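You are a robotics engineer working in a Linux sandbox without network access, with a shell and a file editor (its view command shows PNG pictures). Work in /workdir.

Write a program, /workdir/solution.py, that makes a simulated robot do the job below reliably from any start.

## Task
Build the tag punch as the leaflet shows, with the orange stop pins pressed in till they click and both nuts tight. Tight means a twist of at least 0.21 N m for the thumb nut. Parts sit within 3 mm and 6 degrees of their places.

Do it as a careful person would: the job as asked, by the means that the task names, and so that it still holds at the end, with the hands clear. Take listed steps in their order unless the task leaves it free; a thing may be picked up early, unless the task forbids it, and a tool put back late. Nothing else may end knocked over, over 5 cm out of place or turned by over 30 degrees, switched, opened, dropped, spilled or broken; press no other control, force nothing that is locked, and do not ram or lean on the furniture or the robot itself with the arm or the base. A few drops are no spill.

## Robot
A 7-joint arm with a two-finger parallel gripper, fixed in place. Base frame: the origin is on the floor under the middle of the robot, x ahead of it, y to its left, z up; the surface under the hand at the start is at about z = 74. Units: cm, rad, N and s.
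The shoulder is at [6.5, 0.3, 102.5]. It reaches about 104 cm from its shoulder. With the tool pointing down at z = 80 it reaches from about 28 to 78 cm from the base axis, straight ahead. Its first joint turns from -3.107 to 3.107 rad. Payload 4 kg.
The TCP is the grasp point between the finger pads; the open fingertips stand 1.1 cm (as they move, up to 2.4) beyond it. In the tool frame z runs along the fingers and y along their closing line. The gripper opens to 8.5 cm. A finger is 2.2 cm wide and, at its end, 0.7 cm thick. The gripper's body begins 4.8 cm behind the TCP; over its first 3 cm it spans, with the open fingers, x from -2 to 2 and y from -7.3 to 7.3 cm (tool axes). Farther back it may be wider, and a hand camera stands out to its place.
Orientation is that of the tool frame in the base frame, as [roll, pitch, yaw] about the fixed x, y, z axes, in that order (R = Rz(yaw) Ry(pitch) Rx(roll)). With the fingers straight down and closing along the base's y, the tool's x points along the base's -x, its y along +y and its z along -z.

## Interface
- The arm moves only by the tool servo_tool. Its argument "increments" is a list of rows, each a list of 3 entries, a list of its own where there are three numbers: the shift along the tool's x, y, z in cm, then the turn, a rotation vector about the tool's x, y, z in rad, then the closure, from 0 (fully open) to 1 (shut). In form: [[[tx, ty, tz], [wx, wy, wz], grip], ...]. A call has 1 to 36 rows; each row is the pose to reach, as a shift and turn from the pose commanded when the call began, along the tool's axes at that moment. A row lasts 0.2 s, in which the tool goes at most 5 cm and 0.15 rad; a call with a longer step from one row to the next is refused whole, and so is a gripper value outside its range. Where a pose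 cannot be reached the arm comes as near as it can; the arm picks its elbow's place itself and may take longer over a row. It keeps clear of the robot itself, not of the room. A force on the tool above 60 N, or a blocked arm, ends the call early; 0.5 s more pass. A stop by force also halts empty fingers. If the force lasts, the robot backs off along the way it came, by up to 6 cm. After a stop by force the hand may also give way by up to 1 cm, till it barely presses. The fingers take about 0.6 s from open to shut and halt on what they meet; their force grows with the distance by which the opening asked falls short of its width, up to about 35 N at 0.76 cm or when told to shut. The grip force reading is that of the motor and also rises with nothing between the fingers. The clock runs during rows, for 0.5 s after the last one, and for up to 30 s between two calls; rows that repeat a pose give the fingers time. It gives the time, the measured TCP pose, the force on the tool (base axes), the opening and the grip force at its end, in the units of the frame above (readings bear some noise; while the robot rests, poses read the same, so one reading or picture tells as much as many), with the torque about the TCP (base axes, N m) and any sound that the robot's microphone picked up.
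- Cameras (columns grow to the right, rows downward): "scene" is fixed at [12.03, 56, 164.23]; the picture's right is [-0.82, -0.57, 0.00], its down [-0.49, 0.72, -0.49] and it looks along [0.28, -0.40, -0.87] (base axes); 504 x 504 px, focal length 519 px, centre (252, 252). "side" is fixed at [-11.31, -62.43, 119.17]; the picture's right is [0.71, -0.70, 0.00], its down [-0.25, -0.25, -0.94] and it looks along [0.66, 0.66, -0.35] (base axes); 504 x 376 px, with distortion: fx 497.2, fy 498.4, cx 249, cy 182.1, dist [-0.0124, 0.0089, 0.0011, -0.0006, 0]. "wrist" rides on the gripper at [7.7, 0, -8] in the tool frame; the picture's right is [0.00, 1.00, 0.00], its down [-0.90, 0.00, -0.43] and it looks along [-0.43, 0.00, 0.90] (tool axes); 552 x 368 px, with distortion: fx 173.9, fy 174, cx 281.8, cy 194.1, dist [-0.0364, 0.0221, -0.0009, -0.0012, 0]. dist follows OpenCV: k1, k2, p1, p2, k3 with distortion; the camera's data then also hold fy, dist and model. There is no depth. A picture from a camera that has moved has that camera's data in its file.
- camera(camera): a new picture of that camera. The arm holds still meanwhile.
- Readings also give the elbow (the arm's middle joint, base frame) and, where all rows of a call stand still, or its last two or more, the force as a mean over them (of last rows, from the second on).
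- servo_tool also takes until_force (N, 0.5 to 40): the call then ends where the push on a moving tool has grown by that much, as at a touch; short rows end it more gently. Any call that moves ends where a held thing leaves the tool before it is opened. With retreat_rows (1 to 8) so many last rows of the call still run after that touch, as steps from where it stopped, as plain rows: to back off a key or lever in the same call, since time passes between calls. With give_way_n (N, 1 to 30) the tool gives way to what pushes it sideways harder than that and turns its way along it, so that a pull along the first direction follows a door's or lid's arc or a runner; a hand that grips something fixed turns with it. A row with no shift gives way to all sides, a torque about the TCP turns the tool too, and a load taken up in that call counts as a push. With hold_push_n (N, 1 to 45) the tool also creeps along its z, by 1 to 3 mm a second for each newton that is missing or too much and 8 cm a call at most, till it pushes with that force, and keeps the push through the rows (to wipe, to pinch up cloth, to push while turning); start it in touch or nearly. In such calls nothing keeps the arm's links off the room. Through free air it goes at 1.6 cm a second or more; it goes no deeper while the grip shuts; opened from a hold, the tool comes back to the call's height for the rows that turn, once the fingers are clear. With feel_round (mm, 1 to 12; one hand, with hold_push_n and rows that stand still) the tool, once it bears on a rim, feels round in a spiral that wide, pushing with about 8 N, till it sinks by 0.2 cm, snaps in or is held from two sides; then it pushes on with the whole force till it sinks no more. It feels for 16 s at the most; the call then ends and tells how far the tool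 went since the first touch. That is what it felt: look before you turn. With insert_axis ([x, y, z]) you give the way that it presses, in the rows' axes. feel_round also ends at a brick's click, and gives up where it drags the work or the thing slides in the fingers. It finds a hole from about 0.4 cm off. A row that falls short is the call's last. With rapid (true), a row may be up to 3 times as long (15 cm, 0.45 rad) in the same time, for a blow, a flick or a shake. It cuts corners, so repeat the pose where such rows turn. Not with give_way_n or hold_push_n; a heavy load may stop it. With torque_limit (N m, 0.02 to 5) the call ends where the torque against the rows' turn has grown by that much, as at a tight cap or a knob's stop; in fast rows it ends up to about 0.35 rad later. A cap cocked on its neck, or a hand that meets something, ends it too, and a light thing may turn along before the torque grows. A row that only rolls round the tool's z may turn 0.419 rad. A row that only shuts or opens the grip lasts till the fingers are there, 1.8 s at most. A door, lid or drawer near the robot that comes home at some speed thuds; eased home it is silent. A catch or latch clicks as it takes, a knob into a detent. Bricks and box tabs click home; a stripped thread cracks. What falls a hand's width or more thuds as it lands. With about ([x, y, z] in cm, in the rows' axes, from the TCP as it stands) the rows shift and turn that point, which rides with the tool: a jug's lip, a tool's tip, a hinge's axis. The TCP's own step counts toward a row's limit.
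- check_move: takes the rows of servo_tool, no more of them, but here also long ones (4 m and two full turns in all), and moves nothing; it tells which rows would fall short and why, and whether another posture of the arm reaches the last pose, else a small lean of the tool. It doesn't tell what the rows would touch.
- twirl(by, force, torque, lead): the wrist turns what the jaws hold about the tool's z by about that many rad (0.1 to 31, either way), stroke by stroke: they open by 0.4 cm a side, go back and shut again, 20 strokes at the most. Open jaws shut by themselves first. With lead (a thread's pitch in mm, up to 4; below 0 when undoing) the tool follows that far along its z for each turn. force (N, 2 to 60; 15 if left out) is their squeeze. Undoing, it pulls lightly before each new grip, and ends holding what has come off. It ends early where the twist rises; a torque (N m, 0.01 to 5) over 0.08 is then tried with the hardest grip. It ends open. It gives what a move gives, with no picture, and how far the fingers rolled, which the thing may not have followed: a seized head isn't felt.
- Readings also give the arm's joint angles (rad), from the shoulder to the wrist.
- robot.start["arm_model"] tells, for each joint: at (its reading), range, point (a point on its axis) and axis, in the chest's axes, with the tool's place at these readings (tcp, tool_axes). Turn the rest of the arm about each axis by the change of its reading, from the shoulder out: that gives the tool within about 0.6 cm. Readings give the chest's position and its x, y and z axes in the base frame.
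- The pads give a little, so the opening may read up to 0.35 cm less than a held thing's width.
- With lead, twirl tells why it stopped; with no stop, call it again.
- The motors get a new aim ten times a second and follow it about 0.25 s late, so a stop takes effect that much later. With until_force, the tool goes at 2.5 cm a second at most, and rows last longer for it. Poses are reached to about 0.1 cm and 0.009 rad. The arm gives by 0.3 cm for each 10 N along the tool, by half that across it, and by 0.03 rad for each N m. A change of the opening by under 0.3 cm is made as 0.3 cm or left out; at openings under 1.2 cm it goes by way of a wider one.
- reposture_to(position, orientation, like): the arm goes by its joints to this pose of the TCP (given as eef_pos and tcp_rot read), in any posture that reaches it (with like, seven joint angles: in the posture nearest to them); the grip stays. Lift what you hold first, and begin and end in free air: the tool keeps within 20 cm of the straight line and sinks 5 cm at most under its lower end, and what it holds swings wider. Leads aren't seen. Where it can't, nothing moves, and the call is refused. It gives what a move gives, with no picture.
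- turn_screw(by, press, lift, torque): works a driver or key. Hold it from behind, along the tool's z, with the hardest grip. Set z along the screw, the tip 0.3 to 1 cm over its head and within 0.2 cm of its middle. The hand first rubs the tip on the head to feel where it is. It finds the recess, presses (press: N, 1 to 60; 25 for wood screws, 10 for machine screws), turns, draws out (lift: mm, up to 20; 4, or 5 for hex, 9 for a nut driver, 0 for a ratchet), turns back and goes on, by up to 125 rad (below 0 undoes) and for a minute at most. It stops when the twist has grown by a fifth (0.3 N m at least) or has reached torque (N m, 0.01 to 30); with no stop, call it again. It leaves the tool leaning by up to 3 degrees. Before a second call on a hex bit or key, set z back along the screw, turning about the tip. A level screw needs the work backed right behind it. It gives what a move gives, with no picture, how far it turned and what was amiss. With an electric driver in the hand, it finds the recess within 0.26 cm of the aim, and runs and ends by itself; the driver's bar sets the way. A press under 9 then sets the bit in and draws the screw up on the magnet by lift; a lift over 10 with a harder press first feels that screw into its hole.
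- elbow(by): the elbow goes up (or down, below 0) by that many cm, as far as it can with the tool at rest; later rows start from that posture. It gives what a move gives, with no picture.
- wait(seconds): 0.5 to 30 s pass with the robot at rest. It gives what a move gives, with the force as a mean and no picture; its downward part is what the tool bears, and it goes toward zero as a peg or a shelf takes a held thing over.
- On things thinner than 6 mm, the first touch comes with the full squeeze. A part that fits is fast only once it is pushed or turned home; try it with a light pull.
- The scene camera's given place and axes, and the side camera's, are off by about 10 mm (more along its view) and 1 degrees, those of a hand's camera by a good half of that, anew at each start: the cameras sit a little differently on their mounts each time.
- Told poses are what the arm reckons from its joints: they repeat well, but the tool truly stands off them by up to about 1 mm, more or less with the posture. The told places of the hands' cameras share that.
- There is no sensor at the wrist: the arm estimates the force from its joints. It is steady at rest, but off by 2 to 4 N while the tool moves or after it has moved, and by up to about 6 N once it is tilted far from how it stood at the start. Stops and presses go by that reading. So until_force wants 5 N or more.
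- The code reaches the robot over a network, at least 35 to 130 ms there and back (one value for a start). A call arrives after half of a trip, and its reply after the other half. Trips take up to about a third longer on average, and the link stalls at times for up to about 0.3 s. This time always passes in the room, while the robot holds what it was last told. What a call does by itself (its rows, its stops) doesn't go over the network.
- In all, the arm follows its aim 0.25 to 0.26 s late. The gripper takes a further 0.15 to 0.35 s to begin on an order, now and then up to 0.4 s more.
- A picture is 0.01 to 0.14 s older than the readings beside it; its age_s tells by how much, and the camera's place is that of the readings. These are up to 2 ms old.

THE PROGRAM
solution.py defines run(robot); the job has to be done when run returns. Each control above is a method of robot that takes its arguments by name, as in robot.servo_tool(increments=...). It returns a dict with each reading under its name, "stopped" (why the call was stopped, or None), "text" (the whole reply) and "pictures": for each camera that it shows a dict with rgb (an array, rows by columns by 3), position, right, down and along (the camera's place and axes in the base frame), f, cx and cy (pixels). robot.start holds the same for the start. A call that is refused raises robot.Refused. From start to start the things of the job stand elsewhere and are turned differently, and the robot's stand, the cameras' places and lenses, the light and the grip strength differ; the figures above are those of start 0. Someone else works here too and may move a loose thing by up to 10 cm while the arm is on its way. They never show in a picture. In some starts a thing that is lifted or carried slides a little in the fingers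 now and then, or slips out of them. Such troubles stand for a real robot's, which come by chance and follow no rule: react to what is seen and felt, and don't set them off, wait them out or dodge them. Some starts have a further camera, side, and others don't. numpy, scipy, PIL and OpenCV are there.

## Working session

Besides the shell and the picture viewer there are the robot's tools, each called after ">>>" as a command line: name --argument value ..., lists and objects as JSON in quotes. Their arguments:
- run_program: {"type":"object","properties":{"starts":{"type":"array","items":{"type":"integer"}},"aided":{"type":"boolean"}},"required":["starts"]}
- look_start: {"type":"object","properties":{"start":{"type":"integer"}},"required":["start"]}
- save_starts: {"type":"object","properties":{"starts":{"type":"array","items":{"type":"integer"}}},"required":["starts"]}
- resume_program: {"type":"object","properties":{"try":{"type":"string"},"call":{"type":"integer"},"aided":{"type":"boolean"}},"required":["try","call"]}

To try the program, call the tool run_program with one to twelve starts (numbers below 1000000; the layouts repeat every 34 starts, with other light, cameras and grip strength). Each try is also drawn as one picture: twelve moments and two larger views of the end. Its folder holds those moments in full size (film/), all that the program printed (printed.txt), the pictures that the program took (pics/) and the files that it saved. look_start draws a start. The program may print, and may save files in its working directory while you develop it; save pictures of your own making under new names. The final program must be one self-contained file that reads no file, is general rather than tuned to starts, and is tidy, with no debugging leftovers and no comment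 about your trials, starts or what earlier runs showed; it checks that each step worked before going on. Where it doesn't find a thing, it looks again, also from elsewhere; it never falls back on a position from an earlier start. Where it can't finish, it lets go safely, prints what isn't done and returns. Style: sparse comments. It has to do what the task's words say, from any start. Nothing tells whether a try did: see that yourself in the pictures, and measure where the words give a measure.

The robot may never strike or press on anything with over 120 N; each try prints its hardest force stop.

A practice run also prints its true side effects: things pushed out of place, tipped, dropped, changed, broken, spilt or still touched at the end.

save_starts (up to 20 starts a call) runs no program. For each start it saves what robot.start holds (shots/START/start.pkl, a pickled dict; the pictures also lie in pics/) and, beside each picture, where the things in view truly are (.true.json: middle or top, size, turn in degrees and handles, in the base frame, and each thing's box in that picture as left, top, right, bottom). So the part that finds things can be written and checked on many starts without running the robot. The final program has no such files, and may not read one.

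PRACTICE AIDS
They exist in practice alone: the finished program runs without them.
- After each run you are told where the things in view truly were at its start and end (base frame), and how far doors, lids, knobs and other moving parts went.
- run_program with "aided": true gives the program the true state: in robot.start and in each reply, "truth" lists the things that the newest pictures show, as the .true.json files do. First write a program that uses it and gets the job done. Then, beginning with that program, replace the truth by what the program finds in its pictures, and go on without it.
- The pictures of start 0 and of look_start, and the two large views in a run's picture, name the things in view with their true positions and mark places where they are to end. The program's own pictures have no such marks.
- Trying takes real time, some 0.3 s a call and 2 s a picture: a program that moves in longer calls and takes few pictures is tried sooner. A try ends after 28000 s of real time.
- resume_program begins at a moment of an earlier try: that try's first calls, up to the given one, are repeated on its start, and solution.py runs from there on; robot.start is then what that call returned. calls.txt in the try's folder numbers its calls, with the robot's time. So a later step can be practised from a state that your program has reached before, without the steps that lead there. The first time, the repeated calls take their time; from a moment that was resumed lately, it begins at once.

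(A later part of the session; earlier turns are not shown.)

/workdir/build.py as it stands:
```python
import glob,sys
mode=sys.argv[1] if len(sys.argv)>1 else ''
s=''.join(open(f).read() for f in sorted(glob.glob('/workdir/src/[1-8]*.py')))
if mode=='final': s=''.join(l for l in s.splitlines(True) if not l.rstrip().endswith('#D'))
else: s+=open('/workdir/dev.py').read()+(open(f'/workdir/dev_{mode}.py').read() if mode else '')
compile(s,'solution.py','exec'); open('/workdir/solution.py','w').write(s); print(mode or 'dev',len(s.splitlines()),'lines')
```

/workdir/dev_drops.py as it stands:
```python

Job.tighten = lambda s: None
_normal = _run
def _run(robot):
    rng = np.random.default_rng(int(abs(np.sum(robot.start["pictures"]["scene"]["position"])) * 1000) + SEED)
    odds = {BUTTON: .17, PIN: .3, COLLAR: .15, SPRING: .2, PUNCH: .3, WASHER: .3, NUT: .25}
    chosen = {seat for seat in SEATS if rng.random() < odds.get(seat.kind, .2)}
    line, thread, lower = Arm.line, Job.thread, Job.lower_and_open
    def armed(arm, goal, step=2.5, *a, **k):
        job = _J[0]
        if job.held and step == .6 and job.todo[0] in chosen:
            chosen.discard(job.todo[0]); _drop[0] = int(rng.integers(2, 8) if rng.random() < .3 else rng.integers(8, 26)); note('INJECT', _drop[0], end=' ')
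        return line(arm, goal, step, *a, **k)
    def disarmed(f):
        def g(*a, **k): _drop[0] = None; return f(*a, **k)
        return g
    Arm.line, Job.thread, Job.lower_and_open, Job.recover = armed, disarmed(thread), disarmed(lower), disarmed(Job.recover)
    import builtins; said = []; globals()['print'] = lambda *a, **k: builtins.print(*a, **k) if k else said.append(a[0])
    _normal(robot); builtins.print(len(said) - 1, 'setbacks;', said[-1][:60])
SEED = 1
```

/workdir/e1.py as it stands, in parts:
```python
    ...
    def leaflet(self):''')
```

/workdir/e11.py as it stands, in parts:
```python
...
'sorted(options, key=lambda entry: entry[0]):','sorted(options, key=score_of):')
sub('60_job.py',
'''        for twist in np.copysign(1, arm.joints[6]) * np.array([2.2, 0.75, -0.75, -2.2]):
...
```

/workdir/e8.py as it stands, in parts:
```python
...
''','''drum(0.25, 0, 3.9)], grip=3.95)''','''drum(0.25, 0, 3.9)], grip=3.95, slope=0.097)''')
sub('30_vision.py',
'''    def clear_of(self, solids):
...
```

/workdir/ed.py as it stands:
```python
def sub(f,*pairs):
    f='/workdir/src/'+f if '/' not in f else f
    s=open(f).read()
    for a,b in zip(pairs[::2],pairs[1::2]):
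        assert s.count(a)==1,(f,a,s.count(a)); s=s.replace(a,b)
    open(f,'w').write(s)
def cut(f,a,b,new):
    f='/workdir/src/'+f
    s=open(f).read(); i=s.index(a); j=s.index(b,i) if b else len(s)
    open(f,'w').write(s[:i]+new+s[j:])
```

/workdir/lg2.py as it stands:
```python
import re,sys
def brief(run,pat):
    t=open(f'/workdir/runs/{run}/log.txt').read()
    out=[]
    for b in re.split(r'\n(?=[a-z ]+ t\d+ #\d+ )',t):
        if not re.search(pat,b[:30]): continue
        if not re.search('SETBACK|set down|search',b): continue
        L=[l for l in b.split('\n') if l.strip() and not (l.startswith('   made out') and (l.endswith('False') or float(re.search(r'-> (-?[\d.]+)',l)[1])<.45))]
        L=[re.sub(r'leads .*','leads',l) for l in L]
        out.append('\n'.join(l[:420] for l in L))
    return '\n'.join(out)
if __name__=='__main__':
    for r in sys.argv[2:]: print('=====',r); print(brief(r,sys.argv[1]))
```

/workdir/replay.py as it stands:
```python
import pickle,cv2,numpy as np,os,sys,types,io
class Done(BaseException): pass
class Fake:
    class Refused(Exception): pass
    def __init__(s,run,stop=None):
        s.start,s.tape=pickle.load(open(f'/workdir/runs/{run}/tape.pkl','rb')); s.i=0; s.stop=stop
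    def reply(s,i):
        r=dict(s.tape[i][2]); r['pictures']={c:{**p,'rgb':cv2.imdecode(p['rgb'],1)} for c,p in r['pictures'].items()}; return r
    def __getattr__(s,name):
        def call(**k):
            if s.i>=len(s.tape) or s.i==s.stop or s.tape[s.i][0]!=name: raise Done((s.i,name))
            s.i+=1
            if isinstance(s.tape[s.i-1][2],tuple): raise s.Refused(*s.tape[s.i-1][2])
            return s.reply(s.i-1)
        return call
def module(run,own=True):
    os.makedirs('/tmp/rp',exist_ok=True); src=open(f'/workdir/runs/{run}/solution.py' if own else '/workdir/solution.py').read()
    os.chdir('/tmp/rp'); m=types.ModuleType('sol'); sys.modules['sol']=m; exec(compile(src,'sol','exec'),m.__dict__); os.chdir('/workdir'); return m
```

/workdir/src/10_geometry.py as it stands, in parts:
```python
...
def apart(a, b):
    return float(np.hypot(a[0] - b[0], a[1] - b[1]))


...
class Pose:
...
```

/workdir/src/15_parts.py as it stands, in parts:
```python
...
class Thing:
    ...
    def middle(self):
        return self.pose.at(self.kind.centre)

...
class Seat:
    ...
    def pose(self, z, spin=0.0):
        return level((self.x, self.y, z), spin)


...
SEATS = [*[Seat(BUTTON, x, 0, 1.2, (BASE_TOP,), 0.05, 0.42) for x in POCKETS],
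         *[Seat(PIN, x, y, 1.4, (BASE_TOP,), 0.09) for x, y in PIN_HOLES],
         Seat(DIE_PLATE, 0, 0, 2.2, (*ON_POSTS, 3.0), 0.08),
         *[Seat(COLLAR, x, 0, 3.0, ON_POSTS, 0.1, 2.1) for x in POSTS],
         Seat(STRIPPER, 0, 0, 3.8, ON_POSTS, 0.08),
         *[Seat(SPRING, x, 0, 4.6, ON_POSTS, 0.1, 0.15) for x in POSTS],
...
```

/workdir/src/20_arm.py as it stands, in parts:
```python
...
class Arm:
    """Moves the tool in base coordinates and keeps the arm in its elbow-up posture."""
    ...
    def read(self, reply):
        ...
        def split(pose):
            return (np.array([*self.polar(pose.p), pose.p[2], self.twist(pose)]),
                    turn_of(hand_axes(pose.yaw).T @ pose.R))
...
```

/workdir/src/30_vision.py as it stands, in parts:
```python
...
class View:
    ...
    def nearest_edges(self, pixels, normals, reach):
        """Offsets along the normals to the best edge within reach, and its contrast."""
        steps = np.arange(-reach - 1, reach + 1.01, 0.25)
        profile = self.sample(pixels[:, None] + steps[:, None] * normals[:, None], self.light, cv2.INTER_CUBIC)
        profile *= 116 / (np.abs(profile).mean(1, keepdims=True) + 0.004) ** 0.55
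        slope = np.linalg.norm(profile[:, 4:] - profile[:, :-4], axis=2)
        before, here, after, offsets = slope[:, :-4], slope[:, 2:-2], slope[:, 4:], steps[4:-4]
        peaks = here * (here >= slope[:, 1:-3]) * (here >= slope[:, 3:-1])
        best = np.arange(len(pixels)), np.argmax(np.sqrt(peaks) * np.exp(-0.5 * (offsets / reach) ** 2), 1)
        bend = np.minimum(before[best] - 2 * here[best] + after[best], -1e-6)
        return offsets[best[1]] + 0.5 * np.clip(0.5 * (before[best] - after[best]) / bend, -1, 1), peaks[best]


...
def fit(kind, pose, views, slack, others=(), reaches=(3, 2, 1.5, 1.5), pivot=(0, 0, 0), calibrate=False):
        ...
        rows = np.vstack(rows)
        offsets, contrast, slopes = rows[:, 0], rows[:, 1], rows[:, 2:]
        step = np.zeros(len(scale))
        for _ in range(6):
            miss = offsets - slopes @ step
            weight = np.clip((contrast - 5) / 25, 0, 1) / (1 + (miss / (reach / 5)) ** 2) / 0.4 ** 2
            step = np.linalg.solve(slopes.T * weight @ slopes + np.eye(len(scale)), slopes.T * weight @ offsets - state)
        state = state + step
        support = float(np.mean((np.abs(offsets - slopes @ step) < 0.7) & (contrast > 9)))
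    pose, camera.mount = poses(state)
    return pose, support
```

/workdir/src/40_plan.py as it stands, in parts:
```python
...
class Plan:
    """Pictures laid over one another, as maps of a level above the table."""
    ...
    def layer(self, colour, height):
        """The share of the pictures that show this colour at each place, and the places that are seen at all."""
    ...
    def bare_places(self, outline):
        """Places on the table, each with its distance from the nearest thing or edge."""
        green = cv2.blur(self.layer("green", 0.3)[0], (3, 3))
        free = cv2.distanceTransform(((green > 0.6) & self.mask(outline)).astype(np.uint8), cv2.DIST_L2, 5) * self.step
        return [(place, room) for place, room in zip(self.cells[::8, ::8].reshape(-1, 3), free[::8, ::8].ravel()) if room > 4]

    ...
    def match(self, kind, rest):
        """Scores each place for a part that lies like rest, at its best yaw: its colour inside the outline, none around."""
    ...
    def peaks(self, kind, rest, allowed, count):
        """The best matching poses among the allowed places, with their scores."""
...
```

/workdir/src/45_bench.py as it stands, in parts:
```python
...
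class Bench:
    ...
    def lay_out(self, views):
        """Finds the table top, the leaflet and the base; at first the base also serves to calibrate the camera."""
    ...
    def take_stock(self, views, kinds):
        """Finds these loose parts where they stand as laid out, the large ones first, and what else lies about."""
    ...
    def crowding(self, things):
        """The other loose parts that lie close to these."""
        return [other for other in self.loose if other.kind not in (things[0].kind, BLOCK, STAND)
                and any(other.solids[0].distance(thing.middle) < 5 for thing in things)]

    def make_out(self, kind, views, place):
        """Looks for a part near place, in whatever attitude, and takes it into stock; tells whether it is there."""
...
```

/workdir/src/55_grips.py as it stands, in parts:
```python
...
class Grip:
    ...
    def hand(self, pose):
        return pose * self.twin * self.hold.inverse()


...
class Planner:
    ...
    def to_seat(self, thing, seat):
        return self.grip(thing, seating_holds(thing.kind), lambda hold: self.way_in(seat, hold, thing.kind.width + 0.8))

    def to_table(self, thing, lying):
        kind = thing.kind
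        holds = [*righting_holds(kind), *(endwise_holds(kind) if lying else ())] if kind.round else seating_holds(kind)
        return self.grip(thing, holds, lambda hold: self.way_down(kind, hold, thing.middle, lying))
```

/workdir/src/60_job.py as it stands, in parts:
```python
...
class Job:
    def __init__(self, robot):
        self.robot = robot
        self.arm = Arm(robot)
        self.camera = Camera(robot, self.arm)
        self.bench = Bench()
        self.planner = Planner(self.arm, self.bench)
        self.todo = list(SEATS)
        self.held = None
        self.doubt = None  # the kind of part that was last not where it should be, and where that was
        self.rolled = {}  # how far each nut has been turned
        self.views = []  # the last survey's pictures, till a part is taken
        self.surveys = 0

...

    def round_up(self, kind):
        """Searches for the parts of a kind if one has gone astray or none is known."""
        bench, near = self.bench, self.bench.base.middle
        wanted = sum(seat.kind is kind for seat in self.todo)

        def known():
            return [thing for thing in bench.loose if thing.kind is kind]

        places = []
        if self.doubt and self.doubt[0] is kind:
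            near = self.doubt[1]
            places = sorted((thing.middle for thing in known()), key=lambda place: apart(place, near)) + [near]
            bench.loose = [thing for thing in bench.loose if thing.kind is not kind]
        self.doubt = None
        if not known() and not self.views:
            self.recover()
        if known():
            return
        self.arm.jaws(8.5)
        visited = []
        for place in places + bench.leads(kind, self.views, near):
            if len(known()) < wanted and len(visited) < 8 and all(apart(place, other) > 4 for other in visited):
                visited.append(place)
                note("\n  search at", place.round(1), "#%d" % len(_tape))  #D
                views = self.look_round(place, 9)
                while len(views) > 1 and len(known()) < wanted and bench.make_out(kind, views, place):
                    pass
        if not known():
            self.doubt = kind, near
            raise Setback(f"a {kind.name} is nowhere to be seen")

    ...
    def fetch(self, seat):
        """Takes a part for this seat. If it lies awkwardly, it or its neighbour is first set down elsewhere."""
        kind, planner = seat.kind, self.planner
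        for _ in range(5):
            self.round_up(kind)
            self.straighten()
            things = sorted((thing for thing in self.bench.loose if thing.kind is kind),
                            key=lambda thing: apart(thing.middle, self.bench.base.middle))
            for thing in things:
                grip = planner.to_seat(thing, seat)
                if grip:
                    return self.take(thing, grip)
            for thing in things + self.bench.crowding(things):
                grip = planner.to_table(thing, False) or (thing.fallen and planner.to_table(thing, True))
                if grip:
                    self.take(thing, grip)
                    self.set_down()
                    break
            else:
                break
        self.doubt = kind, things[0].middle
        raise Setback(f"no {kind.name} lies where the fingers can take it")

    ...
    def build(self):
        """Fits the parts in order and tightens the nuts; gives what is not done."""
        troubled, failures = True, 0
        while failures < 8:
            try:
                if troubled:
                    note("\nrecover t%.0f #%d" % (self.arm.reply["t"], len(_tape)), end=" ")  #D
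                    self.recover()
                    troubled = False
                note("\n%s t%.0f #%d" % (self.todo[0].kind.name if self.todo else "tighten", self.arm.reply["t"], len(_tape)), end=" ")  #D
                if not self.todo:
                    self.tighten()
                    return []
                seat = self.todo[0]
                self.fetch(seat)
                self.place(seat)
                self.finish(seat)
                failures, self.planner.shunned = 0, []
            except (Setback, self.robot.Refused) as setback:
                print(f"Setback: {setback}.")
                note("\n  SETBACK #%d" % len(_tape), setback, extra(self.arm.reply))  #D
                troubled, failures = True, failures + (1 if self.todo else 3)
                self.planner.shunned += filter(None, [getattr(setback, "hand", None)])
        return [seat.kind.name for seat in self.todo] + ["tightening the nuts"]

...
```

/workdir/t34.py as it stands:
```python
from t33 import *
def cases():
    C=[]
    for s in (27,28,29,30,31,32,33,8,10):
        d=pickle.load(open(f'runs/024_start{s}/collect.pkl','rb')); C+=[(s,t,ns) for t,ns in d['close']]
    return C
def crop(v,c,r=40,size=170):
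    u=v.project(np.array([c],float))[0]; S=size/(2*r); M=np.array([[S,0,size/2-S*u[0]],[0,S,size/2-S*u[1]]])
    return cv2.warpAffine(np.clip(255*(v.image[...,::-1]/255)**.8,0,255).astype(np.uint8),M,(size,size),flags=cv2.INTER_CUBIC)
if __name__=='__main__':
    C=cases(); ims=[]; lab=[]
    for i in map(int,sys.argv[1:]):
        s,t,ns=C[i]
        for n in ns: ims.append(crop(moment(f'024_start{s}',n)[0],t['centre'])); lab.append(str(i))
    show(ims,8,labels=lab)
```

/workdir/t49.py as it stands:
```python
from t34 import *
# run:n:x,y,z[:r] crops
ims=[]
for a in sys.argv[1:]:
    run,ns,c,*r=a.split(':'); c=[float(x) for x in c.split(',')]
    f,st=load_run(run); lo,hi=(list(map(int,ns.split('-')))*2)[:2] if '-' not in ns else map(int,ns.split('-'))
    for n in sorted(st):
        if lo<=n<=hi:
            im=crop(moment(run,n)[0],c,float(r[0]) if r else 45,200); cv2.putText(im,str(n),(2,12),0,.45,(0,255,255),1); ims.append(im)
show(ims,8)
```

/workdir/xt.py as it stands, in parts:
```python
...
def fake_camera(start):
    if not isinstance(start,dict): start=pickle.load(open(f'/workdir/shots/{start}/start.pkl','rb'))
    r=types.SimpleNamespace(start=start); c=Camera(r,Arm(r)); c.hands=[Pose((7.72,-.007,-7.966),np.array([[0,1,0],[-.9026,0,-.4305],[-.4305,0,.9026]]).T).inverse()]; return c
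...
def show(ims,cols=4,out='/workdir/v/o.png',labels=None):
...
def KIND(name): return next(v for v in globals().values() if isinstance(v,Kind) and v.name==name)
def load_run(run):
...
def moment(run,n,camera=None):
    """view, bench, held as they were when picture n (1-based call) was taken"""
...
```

```bash
cd /workdir && cat > t58.py <<'E'
# replays every search of these runs: make_out + planner
from t23 import *
import xt,re,os
from multiprocessing import Pool
def searches(run):
    t=open(f'runs/{run}/log.txt').read(); kind=None; rec=0; out=[]; L=t.split('\n')
    for i,l in enumerate(L):
        m=re.match(r'([a-z ]+) t\d+ #(\d+) ',l)
        if m and m[1]=='recover': rec=int(m[2])
        elif m: kind=m[1]; rec=int(m[2]) if ' base [' in l else rec
        m=re.match(r'  search at \[(.*)\] #(\d+)',l)
        if m:
            old=[float(re.search(r'-> (-?[\d.]+)',x)[1]) for x in L[i+1:i+4] if 'made out' in x and x.endswith('True')]
            out.append((run,kind,np.array(m[1].split(),float),int(m[2]),rec,max(old,default=0)))
    return out
def setup(run,kind,place,n,rec):
    f,st=load_run(run); ns=[k for k in sorted(st) if n<k<=n+9][:4]
    v,b,_=moment(run,ns[0]); V=[moment(run,k,v.camera)[0] for k in ns]
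    return f,st,v,b,V
def bare(run,st,rec,b,cam):
    sv=[moment(run,k,cam)[0] for k in sorted(st) if k>rec][:14]; sv=[w for w in sv if w.hand.p[2]>105][:10]
    b.bare=Plan(sv,b.base.pose.p,64,.4,b.leaflet.solids).bare_places(b.outline)
def say(pl,th,seat):
    for name,g in (('seat',lambda:pl.to_seat(th,seat)),('up',lambda:pl.to_table(th,False)),('lie',lambda:th.fallen and pl.to_table(th,True))):
        g=g()
        if g: return '%s tilt %.1f lean %.1f%s'%(name,g.hand(th.pose).tilt,np.arcsin(g.hold.R[0,2]),' ENDS' if abs(g.hold.R[1,2])>.7 else '')
    return 'NOGRIP'+str([(o.kind.name,bool(pl.to_table(o,False))) for o in pl.bench.crowding([th])])
def one(a):
    run,name,place,n,rec,old=a; log=[]; xt.note=lambda *a,**k:log.append(' '.join(map(str,a))); xt._tape=[]
    kind=KIND(name); f,st,v,b,V=setup(run,kind,place,n,rec); t0=time.time()
    if not b.make_out(kind,V,place): return f'{run} #{n} {name} old {old} none' if old>.44 else None
    th=b.loose[-1]
    if not th.fallen and old>.65: return None
    bare(run,st,rec,b,v.camera); done=[t.kind for t in b.fitted]
    seat=[s for s in SEATS if s.kind is kind][min(done.count(kind),sum(s.kind is kind for s in SEATS)-1)]
    l=next(x for x in log if str(th.middle.round(2)) in x)
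    return f'{run} #{n} {name} old {old} {l.strip()[8:]} roll {th.rolling} '+say(Planner(Arm(f),b),th,seat)+' %.0fs'%(time.time()-t0)
if __name__=='__main__':
    A=sum((searches(r) for r in sys.argv[1:]),[]); print(len(A))
    with Pool(2) as p:
        for l in p.imap(one,A,4):
            if l: print(l,flush=True)
E
time python3 t58.py 026_start{38,39,40,43,47,52,57,59}
```

```text
154
026_start38 #657 hole punch old 0.56  0.79 [50.3 46.3 74.6] -> 0.63 [50.39 46.49 74.61] [-0.76  0.65  0.1 ] True roll True lie tilt 0.3 lean 1.4 10s
026_start38 #705 hole punch old 0.64  0.76 [50.2 46.4 74.6] -> 0.64 [50.29 46.56 74.62] [-0.76  0.64  0.1 ] True roll True lie tilt 0.3 lean 1.4 10s
026_start39 #382 rubber spring old 0.64  0.96 [15.9 39.7 75.7] -> 0.65 [15.93 39.69 75.22] [-0. -0.  1.] True roll False seat tilt 0.0 lean 0.0 3s
026_start40 #184 stop pin old 0.63  0.77 [51.8 44.6 75.7] -> 0.64 [52.42 44.62 74.69] [ 0.68 -0.74  0.  ] True roll True lie tilt 0.3 lean 0.0 ENDS 13s
026_start40 #223 stop pin old 0.49 none
026_start40 #320 stop pin old 0.56  0.69 [52.4 44.4 75.7] -> 0.58 [52.43 44.58 74.69] [ 0.64 -0.77 -0.  ] True roll True lie tilt 0.3 lean 0.0 ENDS 12s
026_start40 #328 stop pin old 0.53 none
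026_start40 #416 stop pin old 0.53 none
026_start40 #424 stop pin old 0.48 none
026_start40 #511 stop pin old 0.57  0.67 [52.4 44.4 75.7] -> 0.61 [52.41 44.56 74.69] [ 0.63 -0.78 -0.  ] True roll True lie tilt 0.3 lean 0.0 ENDS 11s
026_start40 #519 stop pin old 0.52 none
026_start40 #607 stop pin old 0.61  0.68 [52.4 44.4 75.7] -> 0.61 [52.41 44.59 74.69] [ 0.62 -0.78 -0.  ] True roll True lie tilt 0.3 lean 0.0 ENDS 11s
026_start40 #648 stop pin old 0.46  0.67 [52.4 44.4 75.7] -> 0.61 [52.41 44.59 74.69] [ 0.61 -0.79 -0.  ] True roll True lie tilt 0.3 lean 0.0 ENDS 11s
026_start40 #656 stop pin old 0.47 none
026_start40 #664 stop pin old 0.52 none
026_start43 #91 die button old 0.79  0.87 [30.6 42.6 77.4] -> 0.79 [30.76 42.59 77.12] [-0.18 -0.01  0.98] True roll False seat tilt 0.2 lean 0.0 7s
026_start43 #312 stop pin old 0.7  0.64 [37.1 24.6 75.7] -> 0.71 [36.94 24.79 74.69] [ 1.   -0.08  0.  ] True roll True lie tilt 0.3 lean 1.3 14s
026_start43 #363 stop pin old 0.66  0.69 [32.9 25.2 75.7] -> 0.66 [32.89 25.29 74.69] [ 1.   -0.08  0.  ] True roll True up tilt 0.5 lean 1.1 13s
026_start43 #725 hole punch old 0.49  0.55 [21.1 38.3 74.6] -> 0.51 [21.1  38.41 74.62] [-0.96  0.28  0.1 ] True roll True up tilt 0.7 lean 0.8 6s
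026_start43 #821 hole punch old 0.6  0.71 [24.9 29.  74.6] -> 0.62 [25.16 29.19 74.65] [-0.24 -0.97  0.1 ] True roll True lie tilt 0.2 lean -1.3 9s
026_start43 #837 hole punch old 0.51 none
026_start43 #953 hole punch old 0.52  0.55 [65.4 26.  74.6] -> 0.56 [65.57 26.08 74.65] [-0.93 -0.35  0.1 ] True roll True lie tilt 0.4 lean -1.1 6s
026_start43 #1077 hole punch old 0.52  0.60 [65.2 25.7 74.6] -> 0.51 [65.26 25.82 74.62] [-0.96  0.28  0.1 ] True roll True up tilt 0.5 lean -0.9 3s
026_start43 #1203 hole punch old 0.46  0.62 [66.3 20.1 74.6] -> 0.45 [66.51 20.26 74.63] [-0.43  0.9   0.1 ] True roll True up tilt 1.0 lean -0.5 3s
026_start43 #1307 hole punch old 0.39  0.58 [64.9 25.1 74.6] -> 0.52 [64.87 25.36 74.65] [ 0.39 -0.91  0.1 ] True roll True up tilt 1.0 lean -0.5 2s
026_start43 #1382 hole punch old 0.7  0.44 [43.2 38.7 75.2] -> 0.70 [43.41 38.78 74.62] [-0.68 -0.73  0.1 ] True roll True lie tilt 0.1 lean -1.4 6s
026_start47 #494 hole punch old 0.48 none
026_start47 #570 hole punch old 0.53  0.71 [24.8 38.4 74.6] -> 0.50 [24.86 38.39 74.62] [0.71 0.69 0.1 ] True roll True up tilt 0.2 lean 1.3 6s
026_start47 #620 hole punch old 0.6  0.71 [24.4 38.  74.6] -> 0.50 [24.57 38.06 74.63] [0.73 0.68 0.1 ] True roll True up tilt 0.4 lean 1.1 5s
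026_start47 #740 hole punch old 0.24  0.68 [20.3 40.5 74.6] -> 0.46 [20.47 40.5  74.61] [-0.55  0.83  0.1 ] True roll True up tilt 0.4 lean 1.1 4s
026_start47 #796 hole punch old 0.45 none
026_start47 #843 hole punch old 0.47  0.69 [20.3 40.5 74.6] -> 0.48 [20.53 40.54 74.62] [-0.53  0.84  0.1 ] True roll True up tilt 0.4 lean 1.1 5s
026_start47 #894 hole punch old 0.25  0.68 [19.8 40.1 74.6] -> 0.44 [19.9  40.17 74.62] [-0.57  0.81  0.1 ] True roll True up tilt 0.4 lean 1.1 5s
026_start47 #902 hole punch old 0.52  0.37 [48.  46.8 74.6] -> 0.64 [48.11 46.26 74.62] [ 0.74 -0.67  0.1 ] True roll True NOGRIP[] 13s
026_start47 #942 hole punch old 0.47 none
026_start47 #991 hole punch old 0.49  0.68 [19.8 40.  74.6] -> 0.42 [19.78 40.05 74.63] [-0.62  0.78  0.1 ] True roll True up tilt 0.4 lean 1.1 4s
026_start47 #1041 hole punch old 0.44  0.71 [20.2 39.8 74.6] -> 0.45 [20.3  39.82 74.62] [-0.49  0.86  0.1 ] True roll True up tilt 0.4 lean 1.1 4s
026_start59 #400 rubber spring old 0.68  0.95 [47.1 20.3 75.7] -> 0.70 [47.09 20.3  75.38] [-0.67 -0.75  0.  ] True roll True lie tilt 0.8 lean 0.0 ENDS 21s
026_start59 #464 rubber spring old 0.67  0.95 [47.1 20.3 75.7] -> 0.67 [47.08 20.3  75.38] [-0.66 -0.75  0.  ] True roll True lie tilt 0.8 lean 0.0 ENDS 21s
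026_start59 #504 rubber spring old 0.73  0.95 [47.1 20.3 75.7] -> 0.72 [47.09 20.28 75.38] [-0.66 -0.75  0.  ] True roll True lie tilt 0.8 lean 0.0 ENDS 22s
026_start59 #544 rubber spring old 0.75  0.95 [47.1 20.3 75.7] -> 0.74 [47.09 20.28 75.38] [-0.66 -0.75  0.  ] True roll True lie tilt 0.8 lean 0.0 ENDS 20s
026_start59 #585 rubber spring old 0.7  0.95 [47.1 20.3 75.7] -> 0.72 [47.09 20.29 75.37] [-0.66 -0.75  0.05] True roll True lie tilt 0.5 lean 0.0 ENDS 19s
026_start59 #626 rubber spring old 0.74  0.95 [47.1 20.3 75.7] -> 0.74 [47.1  20.29 75.38] [-0.65 -0.76  0.  ] True roll True lie tilt 0.8 lean 0.0 ENDS 21s
026_start59 #667 rubber spring old 0.72  0.95 [47.1 20.3 75.7] -> 0.72 [47.07 20.28 75.38] [-0.67 -0.74  0.  ] True roll True lie tilt 0.8 lean 0.0 ENDS 20s
026_start59 #709 rubber spring old 0.71  0.95 [47.1 20.3 75.7] -> 0.72 [47.09 20.29 75.38] [-0.66 -0.75  0.  ] True roll True lie tilt 0.8 lean 0.0 ENDS 20s
real	4m42.684s
user	8m58.896s
sys	0m17.114s
```

```bash
cd /workdir && python3 lg2.py 'hole punch' 026_start43 | sed -n '/#1076/,$p' | grep -v "search at\|made out" | cut -c1-330; python3 t49.py 026_start47:903-910:47,47.5,74.6:60 026_start43:1383-1390:44.5,40,74.6:60 026_start40:224-231:52.4,44.6,74.7:30 026_start40:417-424:52.4,44.6,74.7:30
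```

```text
hole punch t1953 #1076 leads
unwind [-0.278, 0.606, -1.031, 2.278, 0.845, 0.709, 1.36]
at [69.4 24.5 74.2] lean 0.2/1.3 along 0.4 gap 0.70 twist 2.4 [0.53 [-0.04 -0.01 -0.02]] [0.53 [-0.01  0.   -0.03]] [0.53 [-0.03  0.04 -0.07]] open 1.27 held [0.06 0.   0.14]
  set down at [68.5 16.2 74. ] tilt 0.0 twist -1.4 hold[0.86 [-0.07  0.02 -0.  ] [ 0.004 -0.01   0.   ] | 0.93 [ 0.04  0.02 -0.22] -0.00] down 0.04 F[1. 1. 5.]
unwind [1.101, 1.808, 1.782, 0.824, -0.632, 1.452, -1.546]
at [68.5 16.2 74. ] lean 0.0/0.0 along 0.0 gap 0.70 twist -0.1 [0.19 [-0.46  0.41  0.  ]] 
  SETBACK #1171 the hole punch is not where it was seen []
hole punch t2204 #1202 leads
at [68.4 16.4 74.2] lean 0.8/-0.6 along 0.2 gap 0.70 twist -1.5 [0.59 [ 0.07 -0.1   0.18]] [0.58 [-0.   -0.02  0.03]] [0.52 [ 0.02 -0.    0.01]] open 1.27 held [0.05 0.   0.12]
  set down at [46.1 41.8 74. ] tilt 0.0 twist -1.4 {#1274 stopped in row 6: the held thing left the tool; the commanded pose is now the measured one} 
  SETBACK #1275 the hole punch slipped out of the fingers ['mean force: [2.77, 0.98, 0.24]']
hole punch t2406 #1306 leads
at [63.6 28.9 74.4] lean 1.1/-0.1 along -0.2 gap 0.70 twist 1.5 [0.44 [-0.19  0.22 -0.4 ]] [0.50 [-0.04  0.04 -0.07]] [0.57 [-0.   -0.01  0.02]] open 1.27 held [0.01 0.   0.05]
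  spin 5.50 twist 0.6 hold[0.75 [ 0.2  -0.02 -0.  ] [-0.005 -0.002  0.   ] | 0.82 [ 0.05 -0.02 -0.28] -0.01] base[0.79 [ 0.   -0.01] 0.001] (0.5 0.0 0.2 F5)(0.8 0.1 0.3 F6)(-0.5 0.4 -3.1 F-2)->7.19 F[ 0.  1. -1.] 
  SETBACK #1339 the hole punch did not go in ["stopped in row 3: the force on the tool changed by as much as was asked; the commanded pose now lies on the row's line, as far along as the tool got"]
hole punch t2554 #1381 leads
at [46.1 42.  74.3] lean 0.3/-1.1 along -0.5 gap 0.70 twist -0.1 [0.60 [ 0.15 -0.13 -0.29]] [0.56 [ 0.03 -0.09 -0.27]] [0.61 [-0.05 -0.02  0.14]] open 1.27 held [-0.03  0.   -0.04]
  SETBACK #1402 there is no place to set the hole punch down []
down 1.84 F[-2. -2.  4.]
END real 4546 s, calls 1410
```

View /workdir/v/o.png

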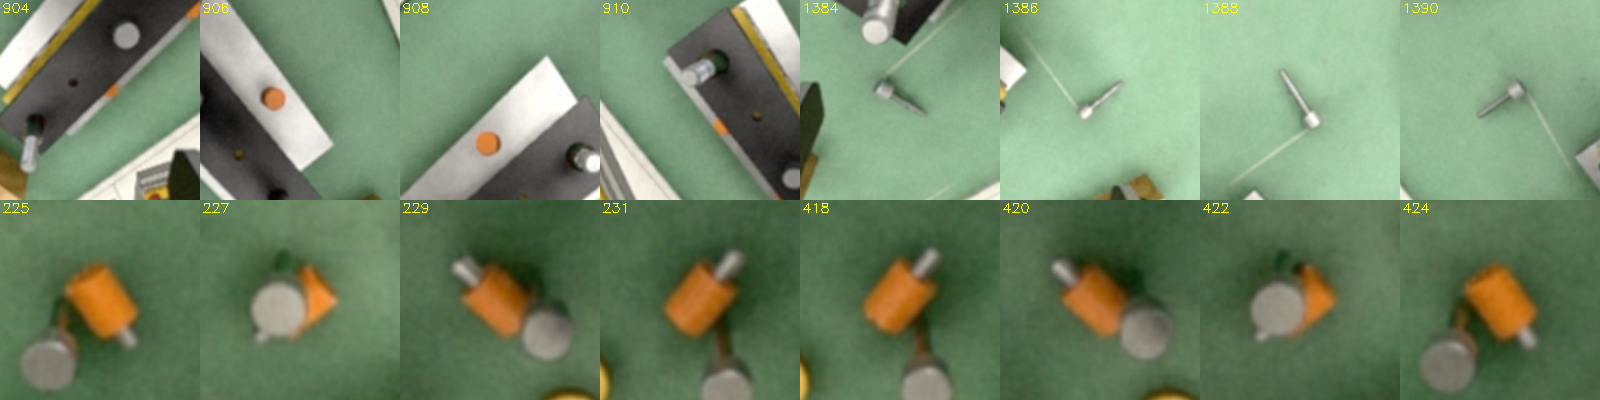

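```bash
cd /workdir && cat > e12.py <<'E'
from ed import *
sub('60_job.py',
'''        self.rolled = {}''','''        self.misses = []  # the places of such doubts since a part was last fitted
        self.rolled = {}''',
'''    def round_up(self, kind):
''','''    def missed(self, thing):
        """How often a part has been sought in vain just here: it may be something else that looks alike."""
        return sum(np.linalg.norm(thing.middle - place) < 1.5 for place in self.misses)

    def round_up(self, kind):
''',
'''        places = []
        if self.doubt and''','''        def lacking():
            return sum(self.missed(thing) < 2 for thing in known()) < wanted

        places = []
        if self.doubt and''',
'if len(known()) < wanted and len(visited) < 8','if lacking() and len(visited) < 8',
'while len(views) > 1 and len(known()) < wanted and bench','while len(views) > 1 and lacking() and bench',
'key=lambda thing: apart(thing.middle, self.bench.base.middle))','key=lambda thing: 30 * self.missed(thing) + apart(thing.middle, self.bench.base.middle))',
'failures, self.planner.shunned = 0, []','failures, self.misses, self.planner.shunned = 0, [], []',
'''                self.planner.shunned += filter''','''                self.misses += [self.doubt[1]] if self.doubt else []
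                self.planner.shunned += filter''',
'while failures < 8:','while failures < 10:')
sub('30_vision.py',
'''        """Offsets along the normals to the best edge within reach, and its contrast."""''',
'''        """Offsets along the normals to the best edge within reach, and its contrast: -1 where glare hides all."""''',
'''        profile *= 116''','''        glare = profile[..., 1].min(1) > 0.93
        profile *= 116''',
'''        return offsets[best[1]] + 0.5 * np.clip(0.5 * (before[best] - after[best]) / bend, -1, 1), peaks[best]
''','''        return (offsets[best[1]] + 0.5 * np.clip(0.5 * (before[best] - after[best]) / bend, -1, 1),
                np.where(glare & (peaks[best] <= 9), -1, peaks[best]))
''',
'''        support = float(np.mean((np.abs(offsets - slopes @ step) < 0.7) & (contrast > 9)))
''','''        borne_out = (np.abs(offsets - slopes @ step) < 0.7) & (contrast > 9)
        support = float(borne_out.sum() / max(np.sum(contrast >= 0), 0.6 * len(rows)))
''')
E
python3 e12.py && cat > t59.py <<'E'
from t39 import *
run=sys.argv[1]
f,st=load_run(run); N=sorted(st)
for k in range(0,30,10):
    ns=N[k:k+10]
    cam=fake_camera(f.start); cam.hands=[Pose(*st[ns[-1]]['to_hand'])]
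    V=[moment(run,n,cam)[0] for n in ns]
    b=Bench()
    try: b.lay_out(V); b.take_stock(V,[s.kind for s in SEATS])
    except Setback as e: print(e); continue
    if k==0:
        print([(t.kind.name,t.middle.round(1).tolist()) for t in b.loose])
        plan=Plan(V,b.base.pose.p,50,.3,b.leaflet.solids)
        ims=[cv2.cvtColor((np.clip(plan.layer(c,h)[0],0,1)*255).astype(np.uint8)[::-1].copy(),cv2.COLOR_GRAY2BGR) for c,h in (('green',0),('grey',1.5),('timber',4.4),('yellow',1),('orange',5),('black',1),('red',1),('blue',2.4))]
        show(ims,4,labels='green grey timber yellow orange black red blue'.split())
E
python3 t59.py 026_start50
```

```text
base [0.66, 0.57, 0.65, 0.63, 0.35, 0.38, 0.3, 0.3, 0.34, 0.34] [50.307 -1.129 74.008] 2.975
leaflet 0.81 [68.2 -0.2 74.6] -1.48
leaflet 0.82 [68.2 -0.2 74.6] -1.48
   pin block;   washer stand 0.45/0.26;   die plate 0.77/0.51 0.62/0.85;   stripper plate 0.99/0.26 0.97/0.25;   punch plate 0.84/0.53 0.40/0.49;   head plate 0.90/0.47 0.25/0.29;   die button 0.73/0.83 0.67/0.85 0.69/0.75 0.37/0.47;   stop pin;   spacer collar 0.76/0.93 0.69/0.88 0.40/0.75;   rubber spring 0.94/0.83 0.85/0.85 0.34/0.49;   hole punch 0.92/0.66 0.84/0.82 0.73/0.63 0.49/0.74;   washer 0.58/0.91 0.57/0.89 0.57/0.43;   thumb nut 0.90/0.93 0.66/0.36 0.61/0.41;clutter 166
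[('die plate', [76.2, 19.3, 73.7]), ('stripper plate', [71.4, -11.5, 73.8]), ('punch plate', [43.3, 33.9, 75.7]), ('head plate', [43.8, -44.8, 75.2]), ('die button', [34.2, 16.7, 74.9]), ('die button', [34.8, -21.0, 74.9]), ('die button', [32.6, 9.0, 74.9]), ('spacer collar', [29.0, 15.6, 74.4]), ('spacer collar', [29.3, 33.3, 74.4]), ('rubber spring', [64.9, 28.9, 75.2]), ('rubber spring', [38.7, 9.5, 75.2]), ('hole punch', [35.8, -2.8, 78.3]), ('hole punch', [30.5, -5.7, 78.3]), ('hole punch', [62.9, -17.3, 78.3]), ('washer', [55.0, 17.4, 75.3]), ('washer', [57.3, 12.0, 75.3]), ('thumb nut', [58.3, 28.3, 74.8]), ('thumb nut', [53.4, -17.1, 74.8])]
base [0.59, 0.55, 0.56, 0.54, 0.4, 0.48, 0.35, 0.33, 0.3, 0.3] [50.446 -1.494 74.009] 2.97
the base is not to be seen
base [0.66, 0.51, 0.59, 0.6, 0.38, 0.4, 0.3, 0.36, 0.33, 0.3] [50.273 -1.383 74.006] 2.973
leaflet 0.77 [68.2 -0.7 74.4] -1.48
leaflet 0.78 [68.2 -0.7 74.4] -1.48
   pin block;   washer stand 0.64/0.25 0.44/0.27;   die plate 0.59/0.84 0.54/0.53;   stripper plate;   punch plate 0.78/0.61 0.60/0.47;   head plate;   die button 0.71/0.84 0.69/0.76 0.67/0.72 0.39/0.47;   stop pin 0.29/0.25 0.21/0.25 0.00/0.30;   spacer collar 0.79/0.95 0.62/0.86 0.37/0.66;   rubber spring 0.84/0.85 0.70/0.84 0.38/0.32;   hole punch 0.83/0.79 0.79/0.86 0.80/0.58 0.57/0.57;   washer 0.60/0.91 0.57/0.93 0.40/0.43;   thumb nut 0.75/0.91 0.64/0.32 0.49/0.30;clutter 88
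```

View /workdir/v/o.png

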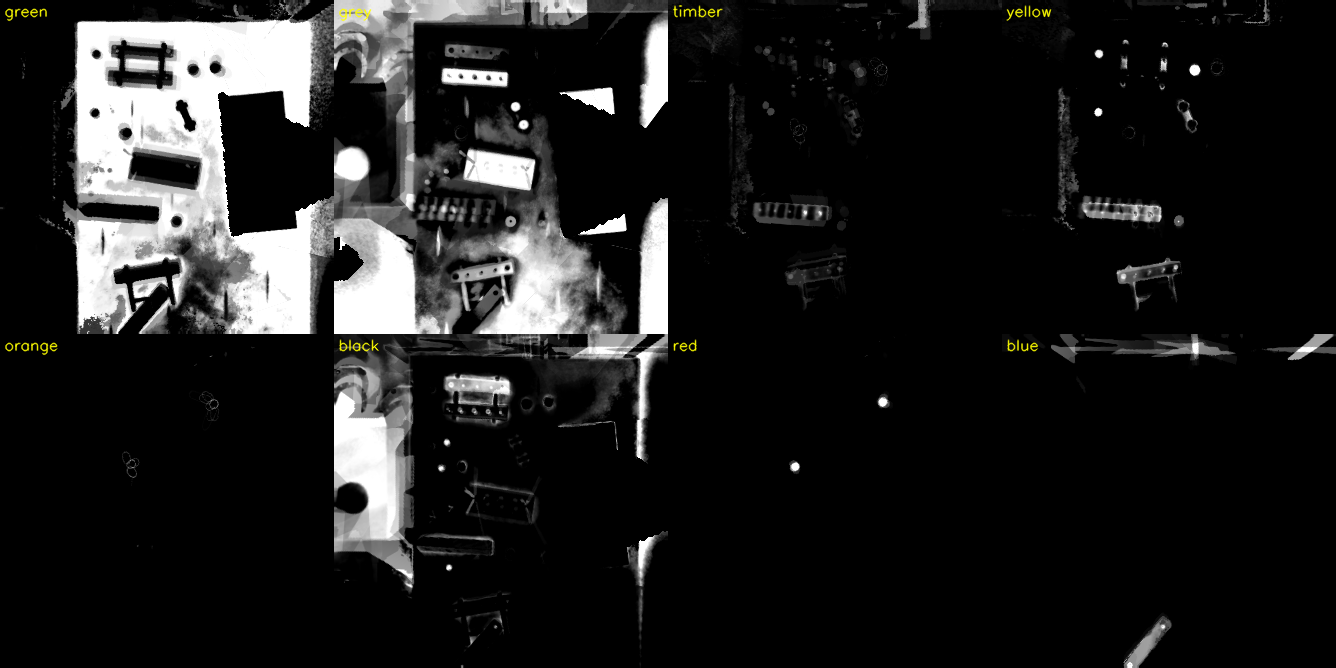

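```bash
cd /workdir && cp bak/src_026/30_vision.py src/30_vision.py && sed -i 's/^    odds = .*/    odds = ODDS/; s/^SEED = .*/SEED, ODDS = 2, {BUTTON: 0, PIN: .25, COLLAR: 0, SPRING: .15, PUNCH: .7, WASHER: .5, NUT: 0, **{k: 0 for k in (DIE_PLATE, STRIPPER, PUNCH_PLATE, HEAD_PLATE)}}/' dev_drops.py && python3 build.py drops
```

```text
drops 1868 lines
```

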